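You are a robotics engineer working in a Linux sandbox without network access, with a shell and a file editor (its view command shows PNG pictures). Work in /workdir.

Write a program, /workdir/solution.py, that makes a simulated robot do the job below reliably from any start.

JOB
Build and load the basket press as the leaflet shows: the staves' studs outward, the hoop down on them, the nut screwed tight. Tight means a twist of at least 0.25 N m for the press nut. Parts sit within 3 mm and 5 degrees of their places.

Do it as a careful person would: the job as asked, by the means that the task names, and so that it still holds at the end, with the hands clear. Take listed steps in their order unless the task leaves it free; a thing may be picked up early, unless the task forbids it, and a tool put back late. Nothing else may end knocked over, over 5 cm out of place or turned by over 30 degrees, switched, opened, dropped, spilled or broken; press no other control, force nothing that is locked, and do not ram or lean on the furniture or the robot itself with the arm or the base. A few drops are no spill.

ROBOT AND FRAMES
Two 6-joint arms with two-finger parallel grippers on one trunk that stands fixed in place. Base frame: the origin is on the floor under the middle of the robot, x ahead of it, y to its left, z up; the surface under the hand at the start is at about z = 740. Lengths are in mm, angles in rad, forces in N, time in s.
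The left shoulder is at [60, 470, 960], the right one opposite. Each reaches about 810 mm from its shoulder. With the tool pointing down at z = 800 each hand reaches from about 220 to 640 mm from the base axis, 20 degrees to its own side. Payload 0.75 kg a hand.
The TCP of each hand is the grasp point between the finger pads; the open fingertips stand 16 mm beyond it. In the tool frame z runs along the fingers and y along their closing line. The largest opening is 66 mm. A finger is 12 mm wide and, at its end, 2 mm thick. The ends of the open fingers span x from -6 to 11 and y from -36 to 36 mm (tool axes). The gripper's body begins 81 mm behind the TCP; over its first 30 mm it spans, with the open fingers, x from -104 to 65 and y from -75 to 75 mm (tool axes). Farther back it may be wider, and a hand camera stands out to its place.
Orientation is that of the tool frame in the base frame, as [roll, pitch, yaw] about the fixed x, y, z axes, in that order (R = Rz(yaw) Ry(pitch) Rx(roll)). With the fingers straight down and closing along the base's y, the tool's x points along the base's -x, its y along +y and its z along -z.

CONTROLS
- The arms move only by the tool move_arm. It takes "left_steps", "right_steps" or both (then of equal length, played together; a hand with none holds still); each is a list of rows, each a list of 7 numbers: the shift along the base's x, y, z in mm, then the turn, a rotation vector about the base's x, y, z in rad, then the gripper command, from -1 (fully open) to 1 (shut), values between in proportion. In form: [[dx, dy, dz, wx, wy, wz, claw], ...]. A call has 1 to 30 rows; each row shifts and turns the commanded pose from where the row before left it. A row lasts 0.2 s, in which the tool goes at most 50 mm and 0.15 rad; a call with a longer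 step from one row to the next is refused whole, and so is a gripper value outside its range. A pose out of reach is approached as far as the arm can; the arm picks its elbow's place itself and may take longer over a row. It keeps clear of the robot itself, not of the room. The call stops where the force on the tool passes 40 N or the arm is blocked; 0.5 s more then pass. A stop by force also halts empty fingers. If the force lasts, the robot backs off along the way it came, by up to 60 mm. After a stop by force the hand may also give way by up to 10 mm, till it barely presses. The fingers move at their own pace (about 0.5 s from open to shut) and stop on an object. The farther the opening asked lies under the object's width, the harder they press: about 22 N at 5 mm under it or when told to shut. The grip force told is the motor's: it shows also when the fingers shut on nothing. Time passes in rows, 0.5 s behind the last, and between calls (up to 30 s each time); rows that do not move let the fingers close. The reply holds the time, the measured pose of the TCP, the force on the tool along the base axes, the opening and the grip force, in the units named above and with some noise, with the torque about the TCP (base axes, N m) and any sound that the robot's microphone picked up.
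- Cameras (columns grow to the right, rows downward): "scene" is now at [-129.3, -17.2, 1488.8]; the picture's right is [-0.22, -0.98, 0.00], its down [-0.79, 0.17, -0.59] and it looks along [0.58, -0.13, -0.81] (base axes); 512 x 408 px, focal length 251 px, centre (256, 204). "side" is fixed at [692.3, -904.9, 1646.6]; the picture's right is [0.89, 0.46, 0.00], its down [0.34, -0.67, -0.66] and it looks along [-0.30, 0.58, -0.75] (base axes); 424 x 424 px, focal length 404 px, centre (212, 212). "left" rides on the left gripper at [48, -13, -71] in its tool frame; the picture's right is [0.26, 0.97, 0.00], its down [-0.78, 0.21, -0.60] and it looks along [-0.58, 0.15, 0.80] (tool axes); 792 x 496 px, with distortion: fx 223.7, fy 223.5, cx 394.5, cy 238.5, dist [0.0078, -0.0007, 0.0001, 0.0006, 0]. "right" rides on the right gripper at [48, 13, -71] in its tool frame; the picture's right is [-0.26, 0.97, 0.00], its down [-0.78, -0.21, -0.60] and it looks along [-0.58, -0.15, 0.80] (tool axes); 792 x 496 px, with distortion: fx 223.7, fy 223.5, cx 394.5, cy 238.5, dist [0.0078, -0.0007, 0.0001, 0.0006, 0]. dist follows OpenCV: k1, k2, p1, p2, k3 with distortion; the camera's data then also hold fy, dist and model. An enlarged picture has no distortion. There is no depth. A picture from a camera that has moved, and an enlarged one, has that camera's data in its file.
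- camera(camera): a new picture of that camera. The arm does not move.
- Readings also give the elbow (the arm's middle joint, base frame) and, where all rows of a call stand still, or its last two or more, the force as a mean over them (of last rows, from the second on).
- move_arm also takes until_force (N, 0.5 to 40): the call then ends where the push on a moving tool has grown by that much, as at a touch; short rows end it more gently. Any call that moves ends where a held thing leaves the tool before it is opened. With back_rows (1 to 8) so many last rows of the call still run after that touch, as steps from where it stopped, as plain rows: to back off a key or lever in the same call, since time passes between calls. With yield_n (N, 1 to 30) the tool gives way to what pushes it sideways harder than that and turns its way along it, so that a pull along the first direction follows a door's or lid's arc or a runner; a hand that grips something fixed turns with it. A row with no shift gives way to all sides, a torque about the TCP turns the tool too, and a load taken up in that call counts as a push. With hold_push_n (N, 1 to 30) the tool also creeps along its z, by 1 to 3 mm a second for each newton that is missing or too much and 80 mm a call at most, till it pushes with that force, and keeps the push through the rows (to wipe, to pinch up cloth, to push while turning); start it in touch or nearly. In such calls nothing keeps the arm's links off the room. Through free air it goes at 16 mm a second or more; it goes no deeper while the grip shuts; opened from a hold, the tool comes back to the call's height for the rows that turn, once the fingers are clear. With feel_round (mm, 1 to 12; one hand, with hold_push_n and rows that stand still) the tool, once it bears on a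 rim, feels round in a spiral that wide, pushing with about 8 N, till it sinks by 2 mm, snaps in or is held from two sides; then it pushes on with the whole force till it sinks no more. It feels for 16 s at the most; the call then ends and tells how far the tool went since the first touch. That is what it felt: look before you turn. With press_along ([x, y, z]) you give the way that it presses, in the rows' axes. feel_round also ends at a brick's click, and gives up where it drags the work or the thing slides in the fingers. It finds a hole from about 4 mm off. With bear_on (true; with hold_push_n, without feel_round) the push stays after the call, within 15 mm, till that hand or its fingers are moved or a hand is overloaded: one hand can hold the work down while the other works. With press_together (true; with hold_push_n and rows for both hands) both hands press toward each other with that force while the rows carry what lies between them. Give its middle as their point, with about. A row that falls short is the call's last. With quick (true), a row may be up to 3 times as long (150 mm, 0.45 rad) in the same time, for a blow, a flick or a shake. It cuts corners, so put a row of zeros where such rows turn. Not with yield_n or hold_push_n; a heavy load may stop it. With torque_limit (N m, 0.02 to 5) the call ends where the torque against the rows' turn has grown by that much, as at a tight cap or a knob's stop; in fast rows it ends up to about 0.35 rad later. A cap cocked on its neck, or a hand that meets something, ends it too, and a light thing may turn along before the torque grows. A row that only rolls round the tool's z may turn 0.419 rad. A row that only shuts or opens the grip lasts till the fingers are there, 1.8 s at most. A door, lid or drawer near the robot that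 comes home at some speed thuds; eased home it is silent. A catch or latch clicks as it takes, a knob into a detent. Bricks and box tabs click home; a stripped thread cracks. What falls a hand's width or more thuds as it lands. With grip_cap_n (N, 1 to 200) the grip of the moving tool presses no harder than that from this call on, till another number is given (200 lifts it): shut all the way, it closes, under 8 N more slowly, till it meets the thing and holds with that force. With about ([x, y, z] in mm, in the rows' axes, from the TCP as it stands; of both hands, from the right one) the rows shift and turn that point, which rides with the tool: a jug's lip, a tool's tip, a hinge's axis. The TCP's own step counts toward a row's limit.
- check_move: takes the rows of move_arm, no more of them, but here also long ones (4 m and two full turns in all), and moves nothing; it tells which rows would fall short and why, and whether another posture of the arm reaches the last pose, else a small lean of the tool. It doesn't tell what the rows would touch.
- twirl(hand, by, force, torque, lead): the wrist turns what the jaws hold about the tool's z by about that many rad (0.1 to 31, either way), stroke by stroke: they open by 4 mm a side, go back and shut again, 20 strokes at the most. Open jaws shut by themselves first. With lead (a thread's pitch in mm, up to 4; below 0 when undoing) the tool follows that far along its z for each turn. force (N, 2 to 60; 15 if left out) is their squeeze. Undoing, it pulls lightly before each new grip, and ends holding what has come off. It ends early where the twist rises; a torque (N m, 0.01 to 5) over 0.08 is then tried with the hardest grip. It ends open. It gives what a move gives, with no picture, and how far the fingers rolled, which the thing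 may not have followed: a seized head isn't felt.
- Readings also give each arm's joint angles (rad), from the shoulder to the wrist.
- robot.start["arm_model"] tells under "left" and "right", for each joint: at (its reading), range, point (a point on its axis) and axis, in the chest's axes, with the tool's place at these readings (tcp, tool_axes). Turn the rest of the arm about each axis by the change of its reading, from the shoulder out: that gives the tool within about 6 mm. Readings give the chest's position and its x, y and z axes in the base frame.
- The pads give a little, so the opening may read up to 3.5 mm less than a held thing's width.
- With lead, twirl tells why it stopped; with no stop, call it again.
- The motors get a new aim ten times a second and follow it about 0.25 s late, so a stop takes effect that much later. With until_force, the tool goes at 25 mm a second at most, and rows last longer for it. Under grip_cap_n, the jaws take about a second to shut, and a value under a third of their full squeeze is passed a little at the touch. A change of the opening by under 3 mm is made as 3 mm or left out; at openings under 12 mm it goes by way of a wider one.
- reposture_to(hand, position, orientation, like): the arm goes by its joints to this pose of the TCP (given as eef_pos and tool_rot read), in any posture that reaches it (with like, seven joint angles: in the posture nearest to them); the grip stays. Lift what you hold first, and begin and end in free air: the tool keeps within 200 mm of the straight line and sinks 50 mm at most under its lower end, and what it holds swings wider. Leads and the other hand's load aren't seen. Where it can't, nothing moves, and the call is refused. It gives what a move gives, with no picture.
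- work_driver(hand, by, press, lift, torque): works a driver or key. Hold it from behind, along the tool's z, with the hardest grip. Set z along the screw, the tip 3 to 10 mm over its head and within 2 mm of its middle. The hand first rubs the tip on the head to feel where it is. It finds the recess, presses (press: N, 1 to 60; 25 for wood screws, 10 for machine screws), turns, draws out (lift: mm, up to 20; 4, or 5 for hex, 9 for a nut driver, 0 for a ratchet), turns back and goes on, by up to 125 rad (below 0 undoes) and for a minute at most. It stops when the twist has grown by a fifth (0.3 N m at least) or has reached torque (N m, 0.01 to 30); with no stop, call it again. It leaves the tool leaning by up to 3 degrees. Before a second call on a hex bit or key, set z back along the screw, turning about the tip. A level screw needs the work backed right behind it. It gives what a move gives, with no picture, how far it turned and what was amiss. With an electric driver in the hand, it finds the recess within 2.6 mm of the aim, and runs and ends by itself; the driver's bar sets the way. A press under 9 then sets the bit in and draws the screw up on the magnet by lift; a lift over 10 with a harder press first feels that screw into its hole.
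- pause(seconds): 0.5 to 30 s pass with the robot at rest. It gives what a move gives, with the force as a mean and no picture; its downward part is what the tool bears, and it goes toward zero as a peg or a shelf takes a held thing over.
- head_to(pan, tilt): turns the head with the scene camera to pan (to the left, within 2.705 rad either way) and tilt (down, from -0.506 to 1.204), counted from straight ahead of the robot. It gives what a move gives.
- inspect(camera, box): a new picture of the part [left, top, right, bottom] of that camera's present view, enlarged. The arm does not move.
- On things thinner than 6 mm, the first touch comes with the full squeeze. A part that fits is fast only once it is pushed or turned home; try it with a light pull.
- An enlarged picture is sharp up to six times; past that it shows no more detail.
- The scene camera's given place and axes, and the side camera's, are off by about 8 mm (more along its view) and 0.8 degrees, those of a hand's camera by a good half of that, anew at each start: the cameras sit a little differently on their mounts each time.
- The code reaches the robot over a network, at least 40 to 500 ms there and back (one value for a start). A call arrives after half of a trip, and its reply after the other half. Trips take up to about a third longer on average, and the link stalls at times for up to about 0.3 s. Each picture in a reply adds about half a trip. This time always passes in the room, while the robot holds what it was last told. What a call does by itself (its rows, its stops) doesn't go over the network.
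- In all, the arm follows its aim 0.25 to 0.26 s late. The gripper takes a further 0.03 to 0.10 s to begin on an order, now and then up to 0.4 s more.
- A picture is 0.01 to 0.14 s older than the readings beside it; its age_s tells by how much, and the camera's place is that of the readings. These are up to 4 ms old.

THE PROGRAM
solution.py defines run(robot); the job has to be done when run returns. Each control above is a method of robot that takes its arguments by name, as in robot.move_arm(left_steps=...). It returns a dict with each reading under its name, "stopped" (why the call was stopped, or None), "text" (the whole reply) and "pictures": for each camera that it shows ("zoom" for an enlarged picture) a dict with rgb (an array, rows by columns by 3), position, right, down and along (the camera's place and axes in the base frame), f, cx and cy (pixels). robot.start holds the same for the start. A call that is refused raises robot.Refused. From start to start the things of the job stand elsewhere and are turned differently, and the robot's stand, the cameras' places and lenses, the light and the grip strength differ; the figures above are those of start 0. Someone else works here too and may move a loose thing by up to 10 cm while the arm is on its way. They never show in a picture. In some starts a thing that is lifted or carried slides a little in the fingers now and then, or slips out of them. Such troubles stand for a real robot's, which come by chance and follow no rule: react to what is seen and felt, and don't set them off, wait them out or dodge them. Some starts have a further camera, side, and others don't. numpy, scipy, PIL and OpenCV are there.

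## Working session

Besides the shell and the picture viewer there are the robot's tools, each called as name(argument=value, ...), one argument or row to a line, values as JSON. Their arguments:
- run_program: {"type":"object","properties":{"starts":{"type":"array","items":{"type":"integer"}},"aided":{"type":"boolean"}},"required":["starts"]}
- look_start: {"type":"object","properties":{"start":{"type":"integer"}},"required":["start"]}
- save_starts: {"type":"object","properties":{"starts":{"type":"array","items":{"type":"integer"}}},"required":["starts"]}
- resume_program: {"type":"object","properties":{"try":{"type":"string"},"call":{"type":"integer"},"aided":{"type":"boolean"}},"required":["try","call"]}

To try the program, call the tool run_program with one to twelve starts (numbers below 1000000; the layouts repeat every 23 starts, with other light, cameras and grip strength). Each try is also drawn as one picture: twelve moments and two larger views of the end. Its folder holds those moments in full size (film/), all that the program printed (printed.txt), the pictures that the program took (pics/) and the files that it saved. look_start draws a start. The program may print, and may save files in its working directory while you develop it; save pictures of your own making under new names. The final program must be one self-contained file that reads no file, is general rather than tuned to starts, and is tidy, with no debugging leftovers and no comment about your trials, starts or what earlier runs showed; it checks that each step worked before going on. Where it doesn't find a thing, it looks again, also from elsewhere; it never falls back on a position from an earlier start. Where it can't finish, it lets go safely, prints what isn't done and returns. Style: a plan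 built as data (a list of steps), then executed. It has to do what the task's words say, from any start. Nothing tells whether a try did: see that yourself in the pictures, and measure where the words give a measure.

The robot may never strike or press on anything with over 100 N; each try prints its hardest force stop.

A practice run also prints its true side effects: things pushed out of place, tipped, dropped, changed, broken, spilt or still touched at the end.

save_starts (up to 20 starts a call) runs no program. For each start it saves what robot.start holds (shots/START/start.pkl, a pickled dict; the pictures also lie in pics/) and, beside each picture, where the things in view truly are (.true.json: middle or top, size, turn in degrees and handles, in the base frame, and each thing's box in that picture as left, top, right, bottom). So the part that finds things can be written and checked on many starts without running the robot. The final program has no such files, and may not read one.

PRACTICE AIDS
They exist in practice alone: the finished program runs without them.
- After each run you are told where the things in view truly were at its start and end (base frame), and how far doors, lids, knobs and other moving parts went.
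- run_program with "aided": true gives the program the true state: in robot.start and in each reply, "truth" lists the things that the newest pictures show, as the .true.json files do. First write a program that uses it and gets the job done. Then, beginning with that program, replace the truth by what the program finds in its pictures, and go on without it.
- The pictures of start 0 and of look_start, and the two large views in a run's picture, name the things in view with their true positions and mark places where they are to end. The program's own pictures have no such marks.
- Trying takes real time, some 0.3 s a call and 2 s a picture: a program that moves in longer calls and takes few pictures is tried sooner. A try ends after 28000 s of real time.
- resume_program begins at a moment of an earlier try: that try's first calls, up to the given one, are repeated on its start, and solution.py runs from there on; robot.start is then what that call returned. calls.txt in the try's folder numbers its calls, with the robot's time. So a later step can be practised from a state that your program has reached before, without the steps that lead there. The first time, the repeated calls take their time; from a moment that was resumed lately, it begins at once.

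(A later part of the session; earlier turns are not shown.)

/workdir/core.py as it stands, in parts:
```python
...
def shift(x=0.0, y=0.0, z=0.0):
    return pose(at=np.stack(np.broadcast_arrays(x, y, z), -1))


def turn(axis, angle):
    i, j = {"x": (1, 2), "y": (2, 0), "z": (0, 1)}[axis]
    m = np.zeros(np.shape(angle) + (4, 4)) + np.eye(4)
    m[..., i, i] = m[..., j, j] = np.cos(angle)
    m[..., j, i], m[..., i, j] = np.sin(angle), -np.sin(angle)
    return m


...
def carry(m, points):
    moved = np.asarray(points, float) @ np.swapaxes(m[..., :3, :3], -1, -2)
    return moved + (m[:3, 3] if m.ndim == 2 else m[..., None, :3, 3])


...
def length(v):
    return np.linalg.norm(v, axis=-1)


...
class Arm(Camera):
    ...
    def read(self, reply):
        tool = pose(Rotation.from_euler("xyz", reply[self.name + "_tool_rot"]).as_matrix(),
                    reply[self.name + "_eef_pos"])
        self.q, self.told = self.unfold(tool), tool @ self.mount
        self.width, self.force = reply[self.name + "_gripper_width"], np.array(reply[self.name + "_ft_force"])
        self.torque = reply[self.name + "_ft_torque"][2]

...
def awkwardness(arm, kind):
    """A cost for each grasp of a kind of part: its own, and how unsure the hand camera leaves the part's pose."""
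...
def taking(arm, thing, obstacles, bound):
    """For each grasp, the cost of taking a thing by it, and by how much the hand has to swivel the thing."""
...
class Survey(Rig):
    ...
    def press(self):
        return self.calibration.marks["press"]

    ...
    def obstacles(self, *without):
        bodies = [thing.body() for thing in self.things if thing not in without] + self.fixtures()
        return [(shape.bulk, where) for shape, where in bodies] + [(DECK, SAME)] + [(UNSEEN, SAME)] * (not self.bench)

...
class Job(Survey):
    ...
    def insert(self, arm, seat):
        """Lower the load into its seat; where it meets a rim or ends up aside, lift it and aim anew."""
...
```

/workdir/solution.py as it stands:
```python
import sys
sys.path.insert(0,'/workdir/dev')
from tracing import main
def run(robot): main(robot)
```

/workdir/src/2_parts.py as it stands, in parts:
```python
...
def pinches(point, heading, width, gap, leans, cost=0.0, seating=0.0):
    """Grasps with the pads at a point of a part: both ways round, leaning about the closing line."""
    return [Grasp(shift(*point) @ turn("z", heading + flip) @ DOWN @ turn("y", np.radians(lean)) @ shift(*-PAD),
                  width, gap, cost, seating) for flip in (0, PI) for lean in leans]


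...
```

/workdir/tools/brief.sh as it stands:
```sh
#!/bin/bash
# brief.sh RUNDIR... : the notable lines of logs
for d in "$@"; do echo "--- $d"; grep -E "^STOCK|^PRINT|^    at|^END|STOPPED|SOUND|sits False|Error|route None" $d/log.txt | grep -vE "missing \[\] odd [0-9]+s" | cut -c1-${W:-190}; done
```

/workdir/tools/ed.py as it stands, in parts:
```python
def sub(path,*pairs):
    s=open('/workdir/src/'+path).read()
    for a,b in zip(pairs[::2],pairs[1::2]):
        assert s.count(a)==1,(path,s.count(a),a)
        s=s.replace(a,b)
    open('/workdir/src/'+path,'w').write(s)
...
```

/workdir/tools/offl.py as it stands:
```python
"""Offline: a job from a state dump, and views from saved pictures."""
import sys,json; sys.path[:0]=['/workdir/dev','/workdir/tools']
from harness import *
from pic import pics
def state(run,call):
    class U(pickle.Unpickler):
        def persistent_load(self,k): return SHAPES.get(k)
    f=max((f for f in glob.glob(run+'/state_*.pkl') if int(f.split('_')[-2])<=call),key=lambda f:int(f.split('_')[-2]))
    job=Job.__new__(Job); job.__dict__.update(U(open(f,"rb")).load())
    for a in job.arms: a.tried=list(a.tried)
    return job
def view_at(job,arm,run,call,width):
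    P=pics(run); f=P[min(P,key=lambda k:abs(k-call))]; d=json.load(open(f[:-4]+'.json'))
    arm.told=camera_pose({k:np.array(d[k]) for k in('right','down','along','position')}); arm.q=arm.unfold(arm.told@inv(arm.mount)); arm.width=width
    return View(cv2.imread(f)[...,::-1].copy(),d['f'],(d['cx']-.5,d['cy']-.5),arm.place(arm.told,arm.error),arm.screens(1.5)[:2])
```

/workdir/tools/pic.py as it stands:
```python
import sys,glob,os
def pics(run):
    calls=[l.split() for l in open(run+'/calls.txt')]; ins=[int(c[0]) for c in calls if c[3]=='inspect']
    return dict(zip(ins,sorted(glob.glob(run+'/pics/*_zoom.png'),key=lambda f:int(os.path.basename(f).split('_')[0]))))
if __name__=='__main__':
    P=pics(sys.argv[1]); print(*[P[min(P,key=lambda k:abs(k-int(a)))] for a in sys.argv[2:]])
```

```bash
cd /workdir && grep -E "^==|^## .*(fetch|parcel)|STOCK|PRINT" runs/061_start146/log.txt | head -14 | cut -c1-170; sed -n 278,292p core.py; cat > /tmp/n.py <<'E'
import sys; sys.path.insert(0,'tools')
from offl import *
np.set_printoptions(precision=3,suppress=True,linewidth=160)
job=state('runs/061_start146',110)
p=min(job.things,key=lambda t:length(t.where[:2,3]-(567,-67)))
print(p.kind,p.where[:3,3],np.degrees(np.arctan2(p.where[1,0],p.where[0,0])),job.press[:3,3],job.scenery[0][1][:3,3])
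rng=np.random.default_rng(0); w0=p.where.copy()
for obs in (job.obstacles(p),job.obstacles(*job.things)):
  res=[]
  for i in range(20):
    p.where=shift(*rng.normal(0,2.5,2),0)@w0@turn('z',rng.normal(0,0.03))
    r=[taking(a,p,obs,20) for a in job.arms]
    res.append([(int(c.argmin()),round(float(c.min()),1),tuple(s[c.argmin()].round(2).tolist())) for c,s in r])
  for r in res: print(r)
  print()
E
OMP_NUM_THREADS=1 python3 /tmp/n.py
```

```text
STOCK 1 9 views missing [] odd 250s
## 97 fetch t=208
== 97 stave 0 left from [568.   6. 740.] to [ 260. -140.  740.] more 1 cost 3.2 w 10 pad [ 0.  0. 92.] lean 30 swivel 0.00 0 1.1s
== 116 stave 0 right from [563. -70. 745.] to [ 306. -445.  745.] more 2 cost 14.2 w 36 pad [ 0.  5. 55.] lean 36 swivel 0.44 -4 5.1s
PRINT Trouble: a stave is not where it should be
STOCK 2 9 views missing [] odd stave[ 258. -139.  740.]~board[-18. -93.  -0.  -0.  -0.  27.] stave[ 570. -156.  745.]~stave[-88.   0. -10.  -0.  -1.   0.] stave[596. 378.
## 160 fill parcel 1 t=361
== 160 parcel 1 left from [327. 186. 740.] to [454. -53. 790.] more 0 cost 1.5 w 36.4 pad [-15.   0.  71.] lean 30 swivel 0.00 0 1.4s
## 186 fill parcel 0 t=436
== 186 parcel 0 left from [281. 309. 739.] to [399. -53. 790.] more 0 cost 2.2 w 36.4 pad [15.  0. 71.] lean 30 swivel 0.00 0 1.2s
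== 217 stave 7 left from [435.  66. 739.] to [467. -13. 790.] more 0 cost 1.6 w 10 pad [ 0.  0. 92.] lean 30 swivel 0.00 0 0.9s
== 242 stave 0 right from [247. -32. 740.] to [427.   4. 790.] more 0 cost 1.1 w 10 pad [ 0.  0. 92.] lean 15 swivel 0.00 0 0.7s
== 266 stave 6 right from [ 258. -139.  740.] to [483. -53. 790.] more 0 cost 1.2 w 10 pad [ 0.  0. 92.] lean 15 swivel 0.00 0 0.9s
== 294 stave 1 left from [596. 378. 744.] to [386. -12. 790.] more 0 cost 1.8 w 10 pad [ 0.  0. 92.] lean 30 swivel 0.00 0 1.2s
    "stave": Kind(
        grasps=pinches((0, 0, 92), 0, 10, 7, LEANS) + pinches((0, 0, 91), PI / 2, 36, 5, LEANS, 2.5, 4)
        + [g for x in (-10, 10) for g in pinches((x, 0, 94), 0, 10, 7, (-68, -52, 52, 68), 0.6)]
        + pinches((0, 0, 50), 0, 10, 7, (-110, -90, -70, 70, 90, 110), 3, 5)
        + [g for y, z in product((-5, 5), (30, 55, 85))
           for g in pinches((0, y, z), PI / 2, 36, 5, range(-150, 151, 12), 3, 5)],
        rests=[SAME, *lying("stave", (0, 90), (0, -85.9), (90, 90), (-90, 90))], ends=2,
        seats=[turn("z", k * PI / 4) @ shift(0, 57, FLOOR) for k in range(8)],
        twins=[SAME], entries=[(0, 18, 36), (0, 0, 40), (0, 0, 120)], gate=16, slack=0.7, play=3.5, leeway=4.2),
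    "hoop": Kind(
        grasps=[g for x in (-77.4, 77.4) for g in pinches((x, 0, 15), PI / 2, 28.8, 5, LEANS)]
        + [g for a in np.arange(8) * PI / 4 if abs(np.cos(a)) < 0.9
           for g in pinches((64.5 * np.cos(a), 64.5 * np.sin(a), 14), a + PI / 2, 3, 6, LEANS, 1.0, 1.0)]
        + [g for x in (-77, 77) for g in pinches((x, 0, 9.5), 0, 6, 6, LEANS, 7)],
        rests=[SAME], ends=2, seats=[turn("z", PI / 2) @ shift(z=FLOOR + 73.8)],
stave [563.293 -70.357 745.163] 98.30944002954696 [426.457 -53.025 740.   ] [ 685.    -123.025  740.   ]
[(308, 7.8, (0.67, 0.0)), (0, inf, (0.0, 0.0))]
[(308, 7.1, (0.44, -4.0)), (0, inf, (0.0, 0.0))]
[(308, 7.2, (0.44, -4.0)), (0, inf, (0.0, 0.0))]
[(308, 7.7, (0.67, 0.0)), (0, inf, (0.0, 0.0))]
[(0, inf, (0.0, 0.0)), (0, inf, (0.0, 0.0))]
[(308, 7.3, (0.44, -4.0)), (0, inf, (0.0, 0.0))]
[(308, 7.3, (0.44, -4.0)), (0, inf, (0.0, 0.0))]
[(308, 7.1, (0.44, 0.0)), (0, inf, (0.0, 0.0))]
[(308, 7.2, (0.44, -4.0)), (0, inf, (0.0, 0.0))]
[(308, 7.3, (0.44, -4.0)), (0, inf, (0.0, 0.0))]
[(308, 7.7, (0.67, 0.0)), (0, inf, (0.0, 0.0))]
[(308, 7.1, (0.44, -4.0)), (0, inf, (0.0, 0.0))]
[(359, 8.5, (0.67, 0.0)), (0, inf, (0.0, 0.0))]
[(303, 7.8, (0.67, 0.0)), (0, inf, (0.0, 0.0))]
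[(308, 7.2, (0.44, -4.0)), (0, inf, (0.0, 0.0))]
[(303, 7.8, (0.67, 0.0)), (0, inf, (0.0, 0.0))]
[(308, 7.2, (0.44, -4.0)), (0, inf, (0.0, 0.0))]
[(308, 7.7, (0.67, 0.0)), (0, inf, (0.0, 0.0))]
[(308, 7.7, (0.67, 0.0)), (0, inf, (0.0, 0.0))]
[(308, 7.1, (0.44, -4.0)), (0, inf, (0.0, 0.0))]

[(303, 7.7, (0.67, 0.0)), (0, inf, (0.0, 0.0))]
[(308, 7.3, (0.44, -4.0)), (0, inf, (0.0, 0.0))]
[(308, 7.2, (0.44, 0.0)), (0, inf, (0.0, 0.0))]
[(308, 7.7, (0.67, 0.0)), (0, inf, (0.0, 0.0))]
[(303, 7.7, (0.67, 0.0)), (0, inf, (0.0, 0.0))]
[(359, 8.4, (0.67, 0.0)), (0, inf, (0.0, 0.0))]
[(308, 7.4, (0.44, -4.0)), (0, inf, (0.0, 0.0))]
[(0, inf, (0.0, 0.0)), (0, inf, (0.0, 0.0))]
[(308, 7.8, (0.67, 0.0)), (0, inf, (0.0, 0.0))]
[(303, 7.8, (0.67, 0.0)), (0, inf, (0.0, 0.0))]
[(308, 7.8, (0.67, 0.0)), (0, inf, (0.0, 0.0))]
[(359, 8.5, (0.67, 0.0)), (0, inf, (0.0, 0.0))]
[(0, inf, (0.0, 0.0)), (0, inf, (0.0, 0.0))]
[(359, 8.4, (0.67, 0.0)), (0, inf, (0.0, 0.0))]
[(359, 8.5, (0.67, 4.0)), (0, inf, (0.0, 0.0))]
[(308, 7.7, (0.67, 0.0)), (0, inf, (0.0, 0.0))]
[(308, 7.8, (0.67, 0.0)), (0, inf, (0.0, 0.0))]
[(308, 7.2, (0.44, -4.0)), (0, inf, (0.0, 0.0))]
[(303, 7.8, (0.67, 0.0)), (0, inf, (0.0, 0.0))]
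[(0, inf, (0.0, 0.0)), (0, inf, (0.0, 0.0))]
```

```bash
cd /workdir && cat > /tmp/n.py <<'E'
import sys,time; sys.path.insert(0,'tools')
from offl import *
np.set_printoptions(precision=2,suppress=True,linewidth=160)
base=KINDS['stave']
jobs=[state('runs/061_start146',110)]
for r in ('runs/062_start153','runs/062_start154'):
    o=state(r,130); j=state('runs/061_start146',110)
    for a,b in zip(j.arms,o.arms): a.error=b.error
    jobs.append(j)
def G(zs,leans): return [g for y, z in product((-5, 5), zs) for g in pinches((0, y, z), PI / 2, 36, 5, leans, 3, 5)]
for name,extra in (('now',[]),('lean6',G((30,55,85),range(-144,151,12))),('z',G((15,42,70),range(-150,151,12)))):
    KINDS['stave']=base._replace(grasps=base.grasps+extra)
    awkwardness.cache_clear()
    out=[];used={}
    for job in jobs:
        p=min(job.things,key=lambda t:length(t.where[:2,3]-(567,-67)))
        w0=p.where.copy(); rng=np.random.default_rng(0); n=[]
        for i in range(16):
            p.where=shift(*rng.normal(0,2.5,2),0)@w0@turn('z',rng.normal(0,0.03))
            c,s=taking(job.arms[0],p,job.obstacles(p),20); n.append(c.min())
            if np.isfinite(c.min()):
                g=KINDS['stave'].grasps[c.argmin()]; key=(*carry(g.pose,PAD).round().tolist(),round(np.degrees(np.arccos(-(p.where@g.pose)[2,2]))),*s[c.argmin()].round(2).tolist()); used[key]=used.get(key,0)+1
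        p.where=w0; out.append((int(np.isfinite(n).sum()),round(float(np.median(n)),1)))
    print(name,out,used)
E
OMP_NUM_THREADS=1 python3 /tmp/n.py; ls runs/061_start146/film
```

```text
now [(15, 7.3), (15, 7.7), (15, 7.0)] {(0.0, 5.0, 55.0, 36, 0.67, 0.0): 13, (0.0, 5.0, 55.0, 36, 0.44, -4.0): 19, (0.0, 5.0, 55.0, 36, 0.44, 0.0): 9, (0.0, 5.0, 85.0, 48, 0.67, 0.0): 2, (0.0, 5.0, 30.0, 24, 0.44, -4.0): 1, (0.0, 5.0, 30.0, 24, 0.44, 4.0): 1}
lean6 [(16, 7.3), (16, 7.1), (16, 6.9)] {(0.0, 5.0, 85.0, 42, 0.44, 0.0): 1, (0.0, 5.0, 55.0, 36, 0.44, -4.0): 13, (0.0, 5.0, 55.0, 30, 0.44, -4.0): 4, (0.0, 5.0, 85.0, 42, 0.44, -4.0): 1, (0.0, 5.0, 55.0, 36, 0.44, 0.0): 7, (0.0, 5.0, 55.0, 30, 0.44, 0.0): 14, (0.0, 5.0, 55.0, 36, 0.67, 0.0): 5, (0.0, 5.0, 55.0, 30, 0.22, -4.0): 2, (0.0, 5.0, 30.0, 24, 0.44, 4.0): 1}
z [(15, 7.3), (16, 7.1), (16, 7.0)] {(0.0, 5.0, 70.0, 36, 0.44, 0.0): 13, (0.0, 5.0, 55.0, 36, 0.44, -4.0): 16, (0.0, 5.0, 55.0, 36, 0.44, 0.0): 9, (0.0, 5.0, 55.0, 36, 0.67, 0.0): 5, (0.0, 5.0, 42.0, 24, 0.67, 0.0): 1, (0.0, 5.0, 42.0, 24, 0.44, -4.0): 1, (0.0, 5.0, 70.0, 36, 0.22, -4.0): 1, (0.0, 5.0, 30.0, 24, 0.44, 4.0): 1}
00_0s.png
01_45s.png
02_93s.png
03_155s.png
04_265s.png
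05_394s.png
06_553s.png
07_762s.png
08_991s.png
09_1224s.png
10_1430s.png
11_1646s.png
```

```bash
cd /workdir && sed -i "s/^for name,extra in .*/for name,extra in (('30',G((30,55,85),(-120,-60,60,120))),('30+42',G((30,55,85),(-132,-120,-60,-48,48,60,120,132)))):/; s/range(16)/range(24)/" /tmp/n.py && OMP_NUM_THREADS=1 python3 /tmp/n.py
```

```text
30 [(24, 7.3), (24, 7.2), (24, 6.9)] {(0.0, 5.0, 55.0, 36, 0.67, 0.0): 9, (0.0, 5.0, 55.0, 36, 0.44, -4.0): 19, (0.0, 5.0, 55.0, 30, 0.44, -4.0): 8, (0.0, 5.0, 55.0, 30, 0.67, 0.0): 1, (0.0, 5.0, 55.0, 36, 0.44, 0.0): 12, (0.0, 5.0, 55.0, 30, 0.44, 0.0): 20, (0.0, 5.0, 55.0, 30, 0.22, -4.0): 2, (0.0, 5.0, 30.0, 24, 0.44, 4.0): 1}
30+42 [(24, 7.3), (24, 7.2), (24, 6.9)] {(0.0, 5.0, 85.0, 42, 0.44, 0.0): 1, (0.0, 5.0, 55.0, 36, 0.44, -4.0): 19, (0.0, 5.0, 55.0, 30, 0.44, -4.0): 8, (0.0, 5.0, 85.0, 42, 0.44, -4.0): 1, (0.0, 5.0, 55.0, 36, 0.44, 0.0): 12, (0.0, 5.0, 55.0, 30, 0.44, 0.0): 20, (0.0, 5.0, 55.0, 36, 0.67, 0.0): 8, (0.0, 5.0, 55.0, 30, 0.22, -4.0): 2, (0.0, 5.0, 30.0, 24, 0.44, 4.0): 1}
```

```bash
cd /workdir && python3 - <<'E'
import sys; sys.path.insert(0,'tools')
from ed import sub
sub('2_parts.py',"PI / 2, 36, 5, range(-150, 151, 12), 3, 5)],","PI / 2, 36, 5, (*range(-150, 151, 12), -120, -60, 60, 120), 3, 5)],")
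E
tools/build.sh; awk 'length>120' core.py; diff core.py dev/core_v8.py; OMP_NUM_THREADS=1 timeout 400 python3 tools/smoke.py runs/028_start99 99 2>&1 | tail -12; cp core.py dev/core_v9.py; cp dev/wrapper.py solution.py
```

```text
274c274
<                 + pinches((x, 0, 76), 0, 36.4, 4, (*LEANS, -50, 50), 1.2)],
---
>                 + pinches((x, 0, 76), 0, 36.4, 4, LEANS, 1.2)],
283c283
<            for g in pinches((0, y, z), PI / 2, 36, 5, (*range(-150, 151, 12), -120, -60, 60, 120), 3, 5)],
---
>            for g in pinches((0, y, z), PI / 2, 36, 5, range(-150, 151, 12), 3, 5)],
Trouble: the fingers do not get round the stave
Trouble: the fingers do not get round the stave
Trouble: the fingers do not get round the stave
Trouble: the nut has seized above the blocks
Trouble: the nut has seized above the blocks
Trouble: the nut has seized above the blocks
Trouble: the nut has seized above the blocks
The press is built and the nut is tight.
700 calls 139s
```

run_program(
  starts=[175,169,156,160],
)

```text
start 175: the program ran to its end; ended at 1950 s after 882 calls; force stops 0; side effects: none; picture: runs/063_start175/film.png
truly, at the start (base frame, mm): oak stave middle [616.0, 197.0, 792.0], turned 12.0 degrees; oak stave middle [629.0, 247.0, 792.0], turned 21.0 degrees; oak stave middle [247.0, -109.0, 792.0], turned 78.0 degrees; oak stave middle [529.0, -275.0, 792.0], turned 136.0 degrees; oak stave middle [381.0, 233.0, 792.0], turned -72.0 degrees; oak stave middle [554.0, -3.0, 792.0], turned -110.0 degrees; oak stave middle [313.0, -132.0, 792.0], turned -6.0 degrees; oak stave middle [375.0, 323.0, 792.0], turned 2.0 degrees; iron hoop middle [501.0, -445.0, 748.0], turned -89.0 degrees; pomace parcel middle [645.0, 81.0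, 780.0], turned 72.0 degrees; half board middle [368.0, -308.0, 753.0], turned -89.0 degrees; press block middle [515.0, -602.0, 753.0], turned -158.0 degrees; pomace parcel middle [319.0, 126.0, 780.0], turned -96.0 degrees; half board middle [274.0, -437.0, 753.0], turned -98.0 degrees; press block middle [277.0, -622.0, 753.0], turned -96.0 degrees; press nut middle [277.0, -308.0, 756.0], turned 132.0 degrees
truly, at the end (base frame, mm): oak stave middle [388.0, -192.0, 842.0], turned -44.0 degrees; oak stave middle [371.0, -150.0, 842.0], turned -90.0 degrees; oak stave middle [430.0, -91.0, 842.0], turned -180.0 degrees; oak stave middle [472.0, -108.0, 842.0], turned 135.0 degrees; oak stave middle [472.0, -192.0, 842.0], turned 45.0 degrees; oak stave middle [388.0, -108.0, 842.0], turned -135.0 degrees; oak stave middle [489.0, -150.0, 842.0], turned 90.0 degrees; oak stave middle [430.0, -209.0, 842.0], turned 0.0 degrees; iron hoop middle [429.0, -151.0, 872.0], turned 90.0 degrees; pomace parcel middle [403.0, -151.0, 830.0], turned 89.0 degrees; half board middle [457.0, -150.0, 883.0], turned -90.0 degrees; press block middle [429.0, -128.0, 895.0], turned 89.0 degrees; pomace parcel middle [458.0, -150.0, 830.0], turned -90.0 degrees; half board middle [406.0, -150.0, 883.0], turned 90.0 degrees; press block middle [430.0, -171.0, 895.0], turned 90.0 degrees; press nut middle [430.0, -150.0, 924.0], turned -163.0 degrees
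Trouble: the parcel has shifted too far in the fingers
Trouble: the parcel has shifted too far in the fingers
The press is built and the nut is tight.

start 169: the program ran to its end; ended at 1675 s after 747 calls; force stops 0; side effects: none; picture: runs/063_start169/film.png
truly, at the start (base frame, mm): oak stave middle [597.0, 382.0, 792.0], turned -80.0 degrees; oak stave middle [576.0, 171.0, 792.0], turned -54.0 degrees; oak stave middle [618.0, -59.0, 747.0], turned -81.0 degrees; oak stave middle [250.0, -28.0, 792.0], turned 175.0 degrees; oak stave middle [607.0, 111.0, 792.0], turned 131.0 degrees; oak stave middle [573.0, 12.0, 792.0], turned 145.0 degrees; oak stave middle [630.0, 281.0, 792.0], turned 20.0 degrees; oak stave middle [437.0, 72.0, 792.0], turned -179.0 degrees; iron hoop middle [545.0, -263.0, 748.0], turned 81.0 degrees; pomace parcel middle [328.0, 188.0, 780.0], turned -178.0 degrees; half board middle [333.0, -197.0, 753.0], turned -117.0 degrees; press block middle [318.0, -573.0, 753.0], turned -124.0 degrees; pomace parcel middle [281.0, 308.0, 780.0], turned 128.0 degrees; half board middle [372.0, -336.0, 753.0], turned 122.0 degrees; press block middle [473.0, -415.0, 753.0], turned -51.0 degrees; press nut middle [373.0, 313.0, 756.0], turned -2.0 degrees
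truly, at the end (base frame, mm): oak stave middle [489.0, -50.0, 842.0], turned 90.0 degrees; oak stave middle [472.0, -92.0, 842.0], turned 45.0 degrees; oak stave middle [388.0, -92.0, 842.0], turned -45.0 degrees; oak stave middle [430.0, 9.0, 842.0], turned -180.0 degrees; oak stave middle [430.0, -109.0, 842.0], turned 0.0 degrees; oak stave middle [388.0, -8.0, 842.0], turned -135.0 degrees; oak stave middle [371.0, -50.0, 842.0], turned -89.0 degrees; oak stave middle [472.0, -8.0, 842.0], turned 135.0 degrees; iron hoop middle [430.0, -51.0, 872.0], turned 90.0 degrees; pomace parcel middle [458.0, -51.0, 830.0], turned -90.0 degrees; half board middle [456.0, -49.0, 883.0], turned -90.0 degrees; press block middle [430.0, -71.0, 895.0], turned 90.0 degrees; pomace parcel middle [403.0, -48.0, 830.0], turned 90.0 degrees; half board middle [405.0, -50.0, 883.0], turned 90.0 degrees; press block middle [429.0, -28.0, 895.0], turned 87.0 degrees; press nut middle [430.0, -50.0, 924.0], turned 55.0 degrees
The press is built and the nut is tight.

start 156: the program ran to its end; ended at 1832 s after 783 calls; force stops 0; side effects: none; picture: runs/063_start156/film.png
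truly, at the start (base frame, mm): oak stave middle [457.0, -39.0, 792.0], turned -70.0 degrees; oak stave middle [333.0, 78.0, 792.0], turned -121.0 degrees; oak stave middle [348.0, 201.0, 792.0], turned 33.0 degrees; oak stave middle [634.0, -72.0, 792.0], turned -163.0 degrees; oak stave middle [323.0, -93.0, 792.0], turned -10.0 degrees; oak stave middle [666.0, 145.0, 792.0], turned -100.0 degrees; oak stave middle [586.0, 49.0, 792.0], turned -136.0 degrees; oak stave middle [513.0, -65.0, 792.0], turned 59.0 degrees; iron hoop middle [502.0, -388.0, 748.0], turned 129.0 degrees; pomace parcel middle [275.0, -163.0, 780.0], turned -2.0 degrees; half board middle [290.0, -343.0, 753.0], turned 156.0 degrees; press block middle [619.0, -591.0, 753.0], turned -93.0 degrees; pomace parcel middle [353.0, 293.0, 780.0], turned -22.0 degrees; half board middle [291.0, -507.0, 753.0], turned -66.0 degrees; press block middle [506.0, -608.0, 753.0], turned 9.0 degrees; press nut middle [265.0, 15.0, 756.0], turned -102.0 degrees
truly, at the end (base frame, mm): oak stave middle [430.0, -209.0, 842.0], turned 0.0 degrees; oak stave middle [472.0, -192.0, 842.0], turned 45.0 degrees; oak stave middle [388.0, -108.0, 842.0], turned -135.0 degrees; oak stave middle [472.0, -108.0, 842.0], turned 135.0 degrees; oak stave middle [489.0, -150.0, 842.0], turned 90.0 degrees; oak stave middle [388.0, -192.0, 842.0], turned -45.0 degrees; oak stave middle [371.0, -150.0, 842.0], turned -90.0 degrees; oak stave middle [430.0, -91.0, 842.0], turned 180.0 degrees; iron hoop middle [430.0, -149.0, 872.0], turned 90.0 degrees; pomace parcel middle [458.0, -150.0, 830.0], turned -90.0 degrees; half board middle [455.0, -150.0, 883.0], turned -90.0 degrees; press block middle [430.0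, -129.0, 895.0], turned -90.0 degrees; pomace parcel middle [402.0, -151.0, 830.0], turned 90.0 degrees; half board middle [404.0, -150.0, 883.0], turned 91.0 degrees; press block middle [430.0, -171.0, 895.0], turned 90.0 degrees; press nut middle [430.0, -150.0, 924.0], turned -160.0 degrees
The press is built and the nut is tight.

start 160: the program ran to its end; ended at 1789 s after 858 calls; force stops 0; side effects: none; picture: runs/063_start160/film.png
truly, at the start (base frame, mm): oak stave middle [552.0, -75.0, 792.0], turned -81.0 degrees; oak stave middle [327.0, -14.0, 792.0], turned -78.0 degrees; oak stave middle [314.0, 203.0, 792.0], turned 36.0 degrees; oak stave middle [370.0, 197.0, 792.0], turned 11.0 degrees; oak stave middle [579.0, -152.0, 792.0], turned -126.0 degrees; oak stave middle [424.0, 320.0, 792.0], turned 153.0 degrees; oak stave middle [612.0, 98.0, 792.0], turned 89.0 degrees; oak stave middle [601.0, 183.0, 792.0], turned 163.0 degrees; iron hoop middle [527.0, -451.0, 748.0], turned -87.0 degrees; pomace parcel middle [299.0, -206.0, 780.0], turned 144.0 degrees; half board middle [358.0, -367.0, 753.0], turned 92.0 degrees; press block middle [378.0, -511.0, 753.0], turned 115.0 degrees; pomace parcel middle [306.0, 133.0, 780.0], turned 12.0 degrees; half board middle [301.0, -652.0, 753.0], turned 10.0 degrees; press block middle [678.0, -536.0, 753.0], turned -127.0 degrees; press nut middle [545.0, -241.0, 756.0], turned 28.0 degrees
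truly, at the end (base frame, mm): oak stave middle [472.0, -108.0, 842.0], turned 134.0 degrees; oak stave middle [489.0, -150.0, 842.0], turned 90.0 degrees; oak stave middle [388.0, -108.0, 842.0], turned -135.0 degrees; oak stave middle [472.0, -192.0, 842.0], turned 45.0 degrees; oak stave middle [430.0, -90.0, 842.0], turned -180.0 degrees; oak stave middle [430.0, -209.0, 842.0], turned 0.0 degrees; oak stave middle [388.0, -192.0, 842.0], turned -45.0 degrees; oak stave middle [371.0, -150.0, 842.0], turned -90.0 degrees; iron hoop middle [430.0, -150.0, 872.0], turned -90.0 degrees; pomace parcel middle [458.0, -152.0, 830.0], turned -90.0 degrees; half board middle [405.0, -150.0, 883.0], turned 90.0 degrees; press block middle [430.0, -128.0, 895.0], turned 89.0 degrees; pomace parcel middle [402.0, -150.0, 830.0], turned 90.0 degrees; half board middle [457.0, -149.0, 883.0], turned -90.0 degrees; press block middle [430.0, -171.0, 895.0], turned -90.0 degrees; press nut middle [430.0, -150.0, 924.0], turned -47.0 degrees
Trouble: a block is not where it should be
The press is built and the nut is tight.
```

```bash
cd /workdir; for s in 175 169 156 160; do tools/brief.sh runs/063_start$s | cut -c1-200; done; grep -E "^==|^## .*(fetch|parcel)|STOCK|PRINT|in_hand|grip " runs/063_start175/log.txt | head -40 | cut -c1-170
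```

```text
--- runs/063_start175
PRINT Trouble: the parcel has shifted too far in the fingers
    at holding < deliver < carry_out < fill < attempt
STOCK 2 9 views missing [] odd parcel[631.  89. 740.]~parcel[ 3. 16.  0. -0. -0. -1.] 104s
PRINT Trouble: the parcel has shifted too far in the fingers
    at holding < deliver < carry_out < fill < attempt
STOCK 3 9 views missing [] odd parcel[627.  88. 737.]~parcel[ 1. 20. -3. -0.  0.  5.] 59s
      sits False [-4.3 -1.1  1.2  0.3  0.5  2.4]
   STOPPED 866 stopped in row 5 (right hand): the torque grew by the amount asked; the commanded pose is now the measured one
PRINT The press is built and the nut is tight.
END 882 calls t=1950 real 1348
--- runs/063_start169
   STOPPED 735 stopped in row 15 (right hand): the torque grew by the amount asked; the commanded pose is now the measured one
PRINT The press is built and the nut is tight.
END 747 calls t=1675 real 1092
--- runs/063_start156
      route None 0.7s
      route None 0.6s
      route None 0.4s
      route None 0.6s
      route None 0.5s
      route None 0.4s
      route None 0.8s
      route None 0.5s
      route None 0.4s
   STOPPED 769 stopped in row 3 (right hand): the torque grew by the amount asked; the commanded pose is now the measured one
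PRINT The press is built and the nut is tight.
END 783 calls t=1832 real 1118
--- runs/063_start160
      sits False [-3.4  0.3  0.2  0.4  0.8  0.9]
PRINT Trouble: a block is not where it should be
    at locate < pick < carry_out < fill < attempt
STOCK 2 9 views missing [] odd block[ 721. -453.  740.]~block[-92. -16.  -0.  -0.   0. 172.] 51s
      sits False [-1.8 -0.1 -0.1 -0.  -0.  -0.1]
      sits False [ 1.4 -1.6 -0.8 -0.3 -1.   0.2]
   STOPPED 849 stopped in row 3 (right hand): the torque grew by the amount asked; the commanded pose is now the measured one
PRINT The press is built and the nut is tight.
END 858 calls t=1789 real 1143
STOCK 1 9 views missing [] odd 166s
## 103 fetch t=256
## 103 fill parcel 1 t=256
== 103 parcel 1 right from [323. 125. 740.] to [ 461. -151.  790.] more 0 cost 1.5 w 36.4 pad [15.  0. 71.] lean 30 swivel 0.00 0 1.0s
      grip 111 w 36.4 F [-3.2 -5.2  2.2]
   113 in_hand 0.52/233 [-1.   0.4 -1.3  0.2  0.  -0.3] | 0.74/58 [ 3.9  1.4  3.1  0.5  0.1 -0.8] | 0.66/63 [ 7.2  0.7  1.1 -0.6  2.5  1.3] | 0.42/54 [ 4.1  0.8 -5.5 -0.5
## 132 fill parcel 0 t=344
== 132 parcel 0 left from [648.  80. 741.] to [360.  80. 740.] more 1 cost 9.8 w 36.4 pad [-15.   0.  76.] lean 50 swivel 0.67 4 4.1s
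      grip 138 w 46.2 F [1.  0.  2.9]
   140 in_hand 0.18/218 [ 0.5 -0.8 -1.9  1.5 -3.5  1.4] | 0.26/111 [ 2.8 -1.8  0.   0.6  0.1 -0.4] | 0.24/115 [ 3.  -2.  -4.5  1.6  3.1 -0.7] | 0.16/146 [-0.3 -2.3 -1.5  
PRINT Trouble: the parcel has shifted too far in the fingers
STOCK 2 9 views missing [] odd parcel[631.  89. 740.]~parcel[ 3. 16.  0. -0. -0. -1.] 104s
== 183 parcel 0 left from [631.  89. 740.] to [320. 120. 740.] more 1 cost 9.3 w 36.4 pad [-15.   0.  76.] lean 45 swivel 0.67 4 1.4s
      grip 190 w 45.5 F [ 4.1 -1.9 -0.1]
   192 in_hand 0.23/219 [1.9 0.5 4.  0.  1.  0.8] | 0.15/93 [ 2.3 -0.3  1.9  0.4  0.4 -1.9] | 0.14/94 [ 3.  -0.6 -0.7  0.5  0.9 -2.4] | 0.11/100 [ 1.7 -1.3  1.7  0.8 -0.5
PRINT Trouble: the parcel has shifted too far in the fingers
STOCK 3 9 views missing [] odd parcel[627.  88. 737.]~parcel[ 1. 20. -3. -0.  0.  5.] 59s
== 235 parcel 0 left from [627.  88. 737.] to [360. 100. 740.] more 1 cost 7.8 w 36.4 pad [-15.   0.  71.] lean 45 swivel 0.44 0 2.1s
      grip 241 w 44.4 F [-7.1  2.6  1.9]
   243 in_hand 0.41/221 [ 1.  -3.7 -2.1  2.3 -0.   2.9] | 0.15/98 [-2.  -1.5 -2.4 -0.2 -0.5 -1. ] | 0.18/151 [ 0.6  1.8  1.5 -0.1 -1.2  1.6] | 0.17/156 [ 1.8  1.6 -1.8 -0
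   245 in_hand 0.54/221 [ 0.1 -4.4 -0.3  1.2 -0.2  2.7]
== 252 parcel 0 right from [360. 101. 739.] to [ 406. -151.  790.] more 0 cost 1.5 w 36.4 pad [-15.   0.  71.] lean 30 swivel 0.00 0 1.3s
      grip 264 w 36.4 F [ 3.8  5.2 -0.2]
   266 in_hand 0.53/234 [-1.  -0.4 -1.1 -0.3  0.8 -0. ]
== 279 stave 7 right from [ 531. -277.  740.] to [ 473. -110.  790.] more 0 cost 1.0 w 10 pad [ 0.  0. 92.] lean 1 swivel 0.00 0 1.4s
      grip 286 w 9.1 F [ 5.3  2.1 -0.6]
   288 in_hand 0.71/159 [ 0.5  0.  -0.  -0.1  0.2  0. ]
== 304 stave 6 right from [ 316. -130.  740.] to [ 490. -151.  790.] more 0 cost 1.0 w 10 pad [ 0.  0. 92.] lean 1 swivel 0.00 0 2.7s
      grip 310 w 9.1 F [-0.6  0.9  5.7]
   312 in_hand 0.65/155 [-0.3 -0.3  9.4  0.3 -0.3  0.5]
== 330 stave 0 right from [ 244. -109.  739.] to [433. -94. 790.] more 0 cost 1.1 w 10 pad [ 0.  0. 92.] lean 1 swivel 0.00 0 1.1s
      grip 337 w 9.1 F [-1.5 -0.7  4.4]
   339 in_hand 0.73/167 [ 0.7  0.4 -2.   0.3  0.2 -0.2]
== 398 stave 5 left from [387. 234. 740.] to [300.  20. 740.] more 1 cost 2.8 w 10 pad [ 0.  0. 92.] lean 1 swivel 0.00 0 4.0s
      grip 406 w 9.1 F [-0.8  0.1  4.8]
   408 in_hand 0.77/166 [-0.9 -0.3  0.4  0.1  0.1  0.1]
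   411 in_hand 0.67/166 [ 1.4 -0.1  0.1  0.1 -0.1  0. ]
== 418 stave 5 right from [300.  22. 740.] to [ 474. -191.  790.] more 0 cost 1.1 w 10 pad [ 0.  0. 92.] lean 1 swivel 0.00 0 1.9s
      grip 426 w 9.1 F [1.2 2.1 7.9]
   428 in_hand 0.72/163 [-0.8  0.5 -2.3  0.5 -0.5 -0.1]
```

View /workdir/runs/063_start175/film.png

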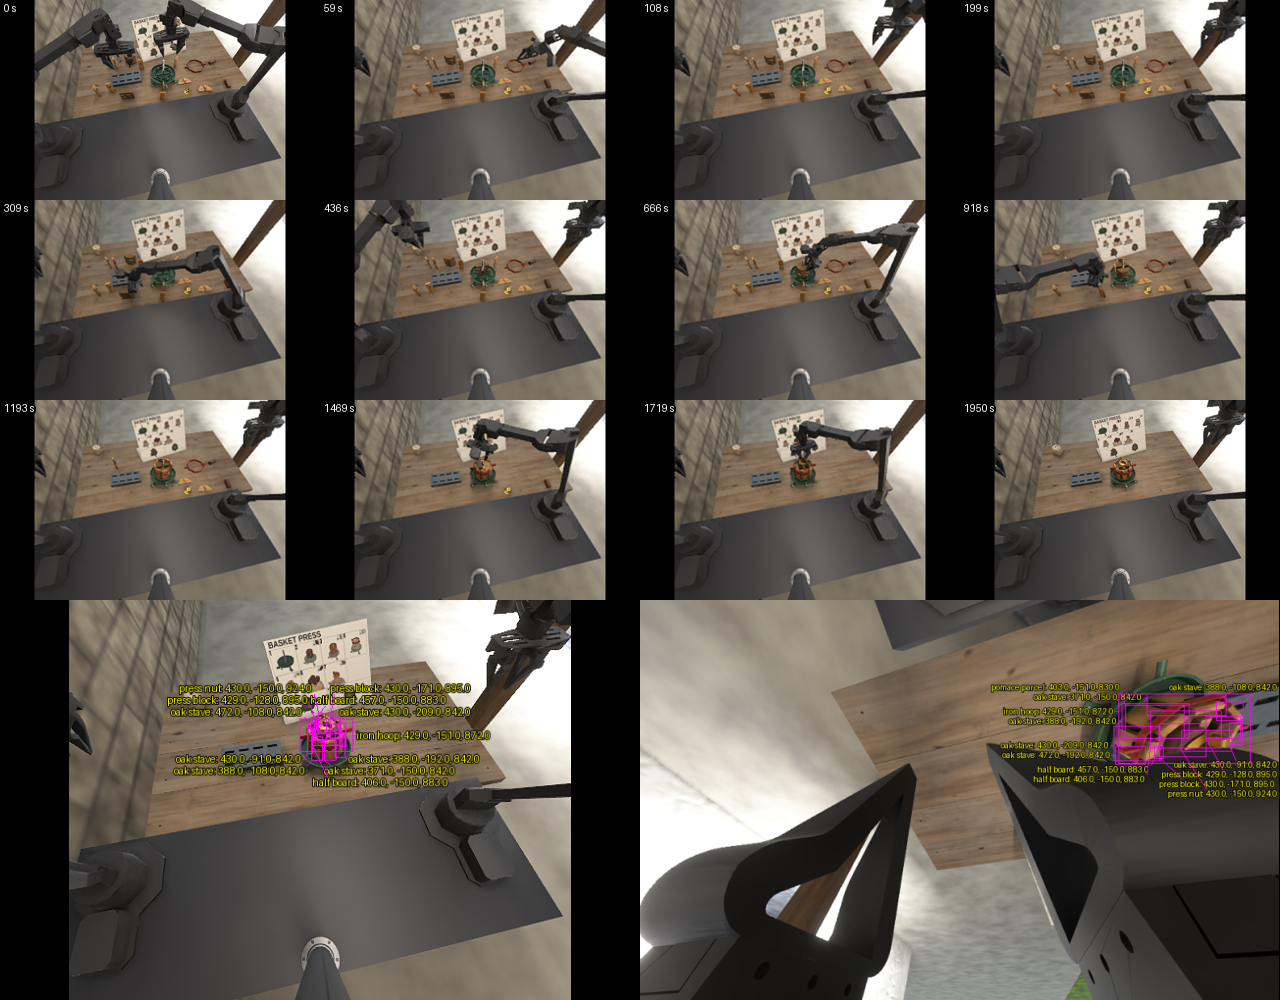

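```bash
cd /workdir && cp core.py solution.py && grep -n "#" solution.py | cut -c1-170; echo; grep -n -i -E "open\(|import |truth|debug|trial|start [0-9]|print\(|sleep" solution.py; python3 -m pyflakes solution.py 2>/dev/null; python3 -c "import ast;ast.parse(open('/workdir/solution.py').read())"; df -h /workdir | tail -1
```

```text
18:# ---------------------------------------------------------------- poses (4 x 4, mm and rad)
77:# ---------------------------------------------------------------- solid models
177:# ---------------------------------------------------------------- the things of the job
179:BENCH = 740.0                             # the bench top, in the base frame
180:FLOOR, RING, SPINDLE = 50.0, 66.0, 188.5  # the press's floor, its ring of slots, its spindle's tip
220:# How the two log tints (red over blue, green over both) of each thing differ from the bench's.
224:DOWN = turn("y", PI)                      # the tool with its fingers straight down
225:PAD = np.array([4.0, 0.0, 9.0])           # the middle of the finger pads, in the tool frame
227:Grasp = namedtuple("Grasp", "pose width gap cost seating")  # seating: a further cost for work in the press
260:HUB_GRASP = pinches((0, 0, 16), -0.4, 26, 7, [0])[0]  # askew, so that the wings stop a slip
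261:PITCH, NUT_HOME, TIGHT = 2.0, FLOOR + 118, 0.45   # the thread's pitch, the blocks' top, the twist aimed at (N m)
263:# grasps: in the part's frame. rests: how it can lie on the bench. seats: its places in the press's frame.
264:# twins: turns that make no difference there. entries: where it may hover before it goes in, from its seat.
265:# gate: the height over its seat at which it gets narrow. slack: how well it has to be centred there.
266:# play: how far off it may seem when it is down. leeway: how far off it may be once it is let go.
267:# ends: at how many turns about its own y it looks alike. tips: poses from which it settles upright.
268:# berth: how much farther from the spindle it passes the gate.
269:# drop: how far over its seat it is let go; over 0 where a fingertip would else meet the part beside it.
270:# The hoop is best pinched along its radius: held by the sides of an ear, it can swing down in a weak grip.
319:# ---------------------------------------------------------------- pictures, and models fitted to their edges
504:# ---------------------------------------------------------------- finding things on the bench
506:CELL = 2.5                                         # the grid on which things are sought
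507:LYING = (3, 3, 2.5, 0.005, 0.005, 0.12)            # how far from a place on the grid a thing may lie
508:LEANING = (3, 3, 3, 0.14, 0.14, 0.14)              # the same for one that is not flat on the bench
509:DISCORD = (1.5, 1.5, 1.5, 1e-4, 1e-4, 1e-4)        # how far the views may differ on where a thing is
762:# ---------------------------------------------------------------- the robot's cameras and arms
1134:# ---------------------------------------------------------------- keeping clear, and choosing grasps
1136:Load = namedtuple("Load", "thing grasp held origin")  # held: its pose in the tool frame; origin: the tool's, at first
1138:RELAY = 1.3                                        # the cost of setting a part down on its way
1139:SWIVELS = np.array([(0, 0), *product(np.array([-1, 1, -2, 2, -3, 3]) / 4.5, (0, -4, 4))])  # how askew and aside
1140:IN_HAND = np.array([2.5, 1, 2.5, 0.02, 0.05, 0.03])  # how a part may shift and turn between the pads
1141:CARES = [(25, 0.12), (16, 0.05), (10, 0), (4, 0), (0, 0)]  # the room kept on a way, and how it grows from its ends
1142:LIFT = 25                                          # how far a part is lifted before it is carried
1143:LET_GO = 4.5                                       # how far each finger opens to let go
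1446:# ---------------------------------------------------------------- what stands where
1449:UNSEEN = Bulk([cuboid(170, 900, -900, 600, BENCH, BENCH + SPINDLE)])  # where things may stand before they are found
1579:# ---------------------------------------------------------------- the job
1581:SEATED = (2, 2, 1, 0.015, 0.015, 0.04)             # how a part that was let go may stand from its seat
1583:DOUBT = {"board": 0.0, "block": 0.6}               # what a look with the head camera adds to a part's leeway
1585:APRON = Bulk([lathe((140, 0), (140, 10), sides=12)])  # the bench round a part that is hemmed in
1604:    # ------------------------------------------------------------ choosing
1654:    # ------------------------------------------------------------ looking
1717:    # ------------------------------------------------------------ handling
1963:    # ------------------------------------------------------------ after trouble

2:from collections import namedtuple
3:from contextlib import suppress
4:from copy import copy
5:from functools import lru_cache
6:from itertools import cycle, product
8:import cv2
9:import numpy as np
10:from scipy.optimize import least_squares
11:from scipy.spatial import ConvexHull
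12:from scipy.spatial.transform import Rotation
1999:                print(f"Trouble: {trouble}")
2007:                print(f"Trouble: {trouble}")
2035:            print("Not done:", "; ".join(dict.fromkeys(step[0] for step in PLAN[number:])))
2038:        print("The press is built and the nut is tight.")
/dev/vda        252G   19G   63G  23% /
```

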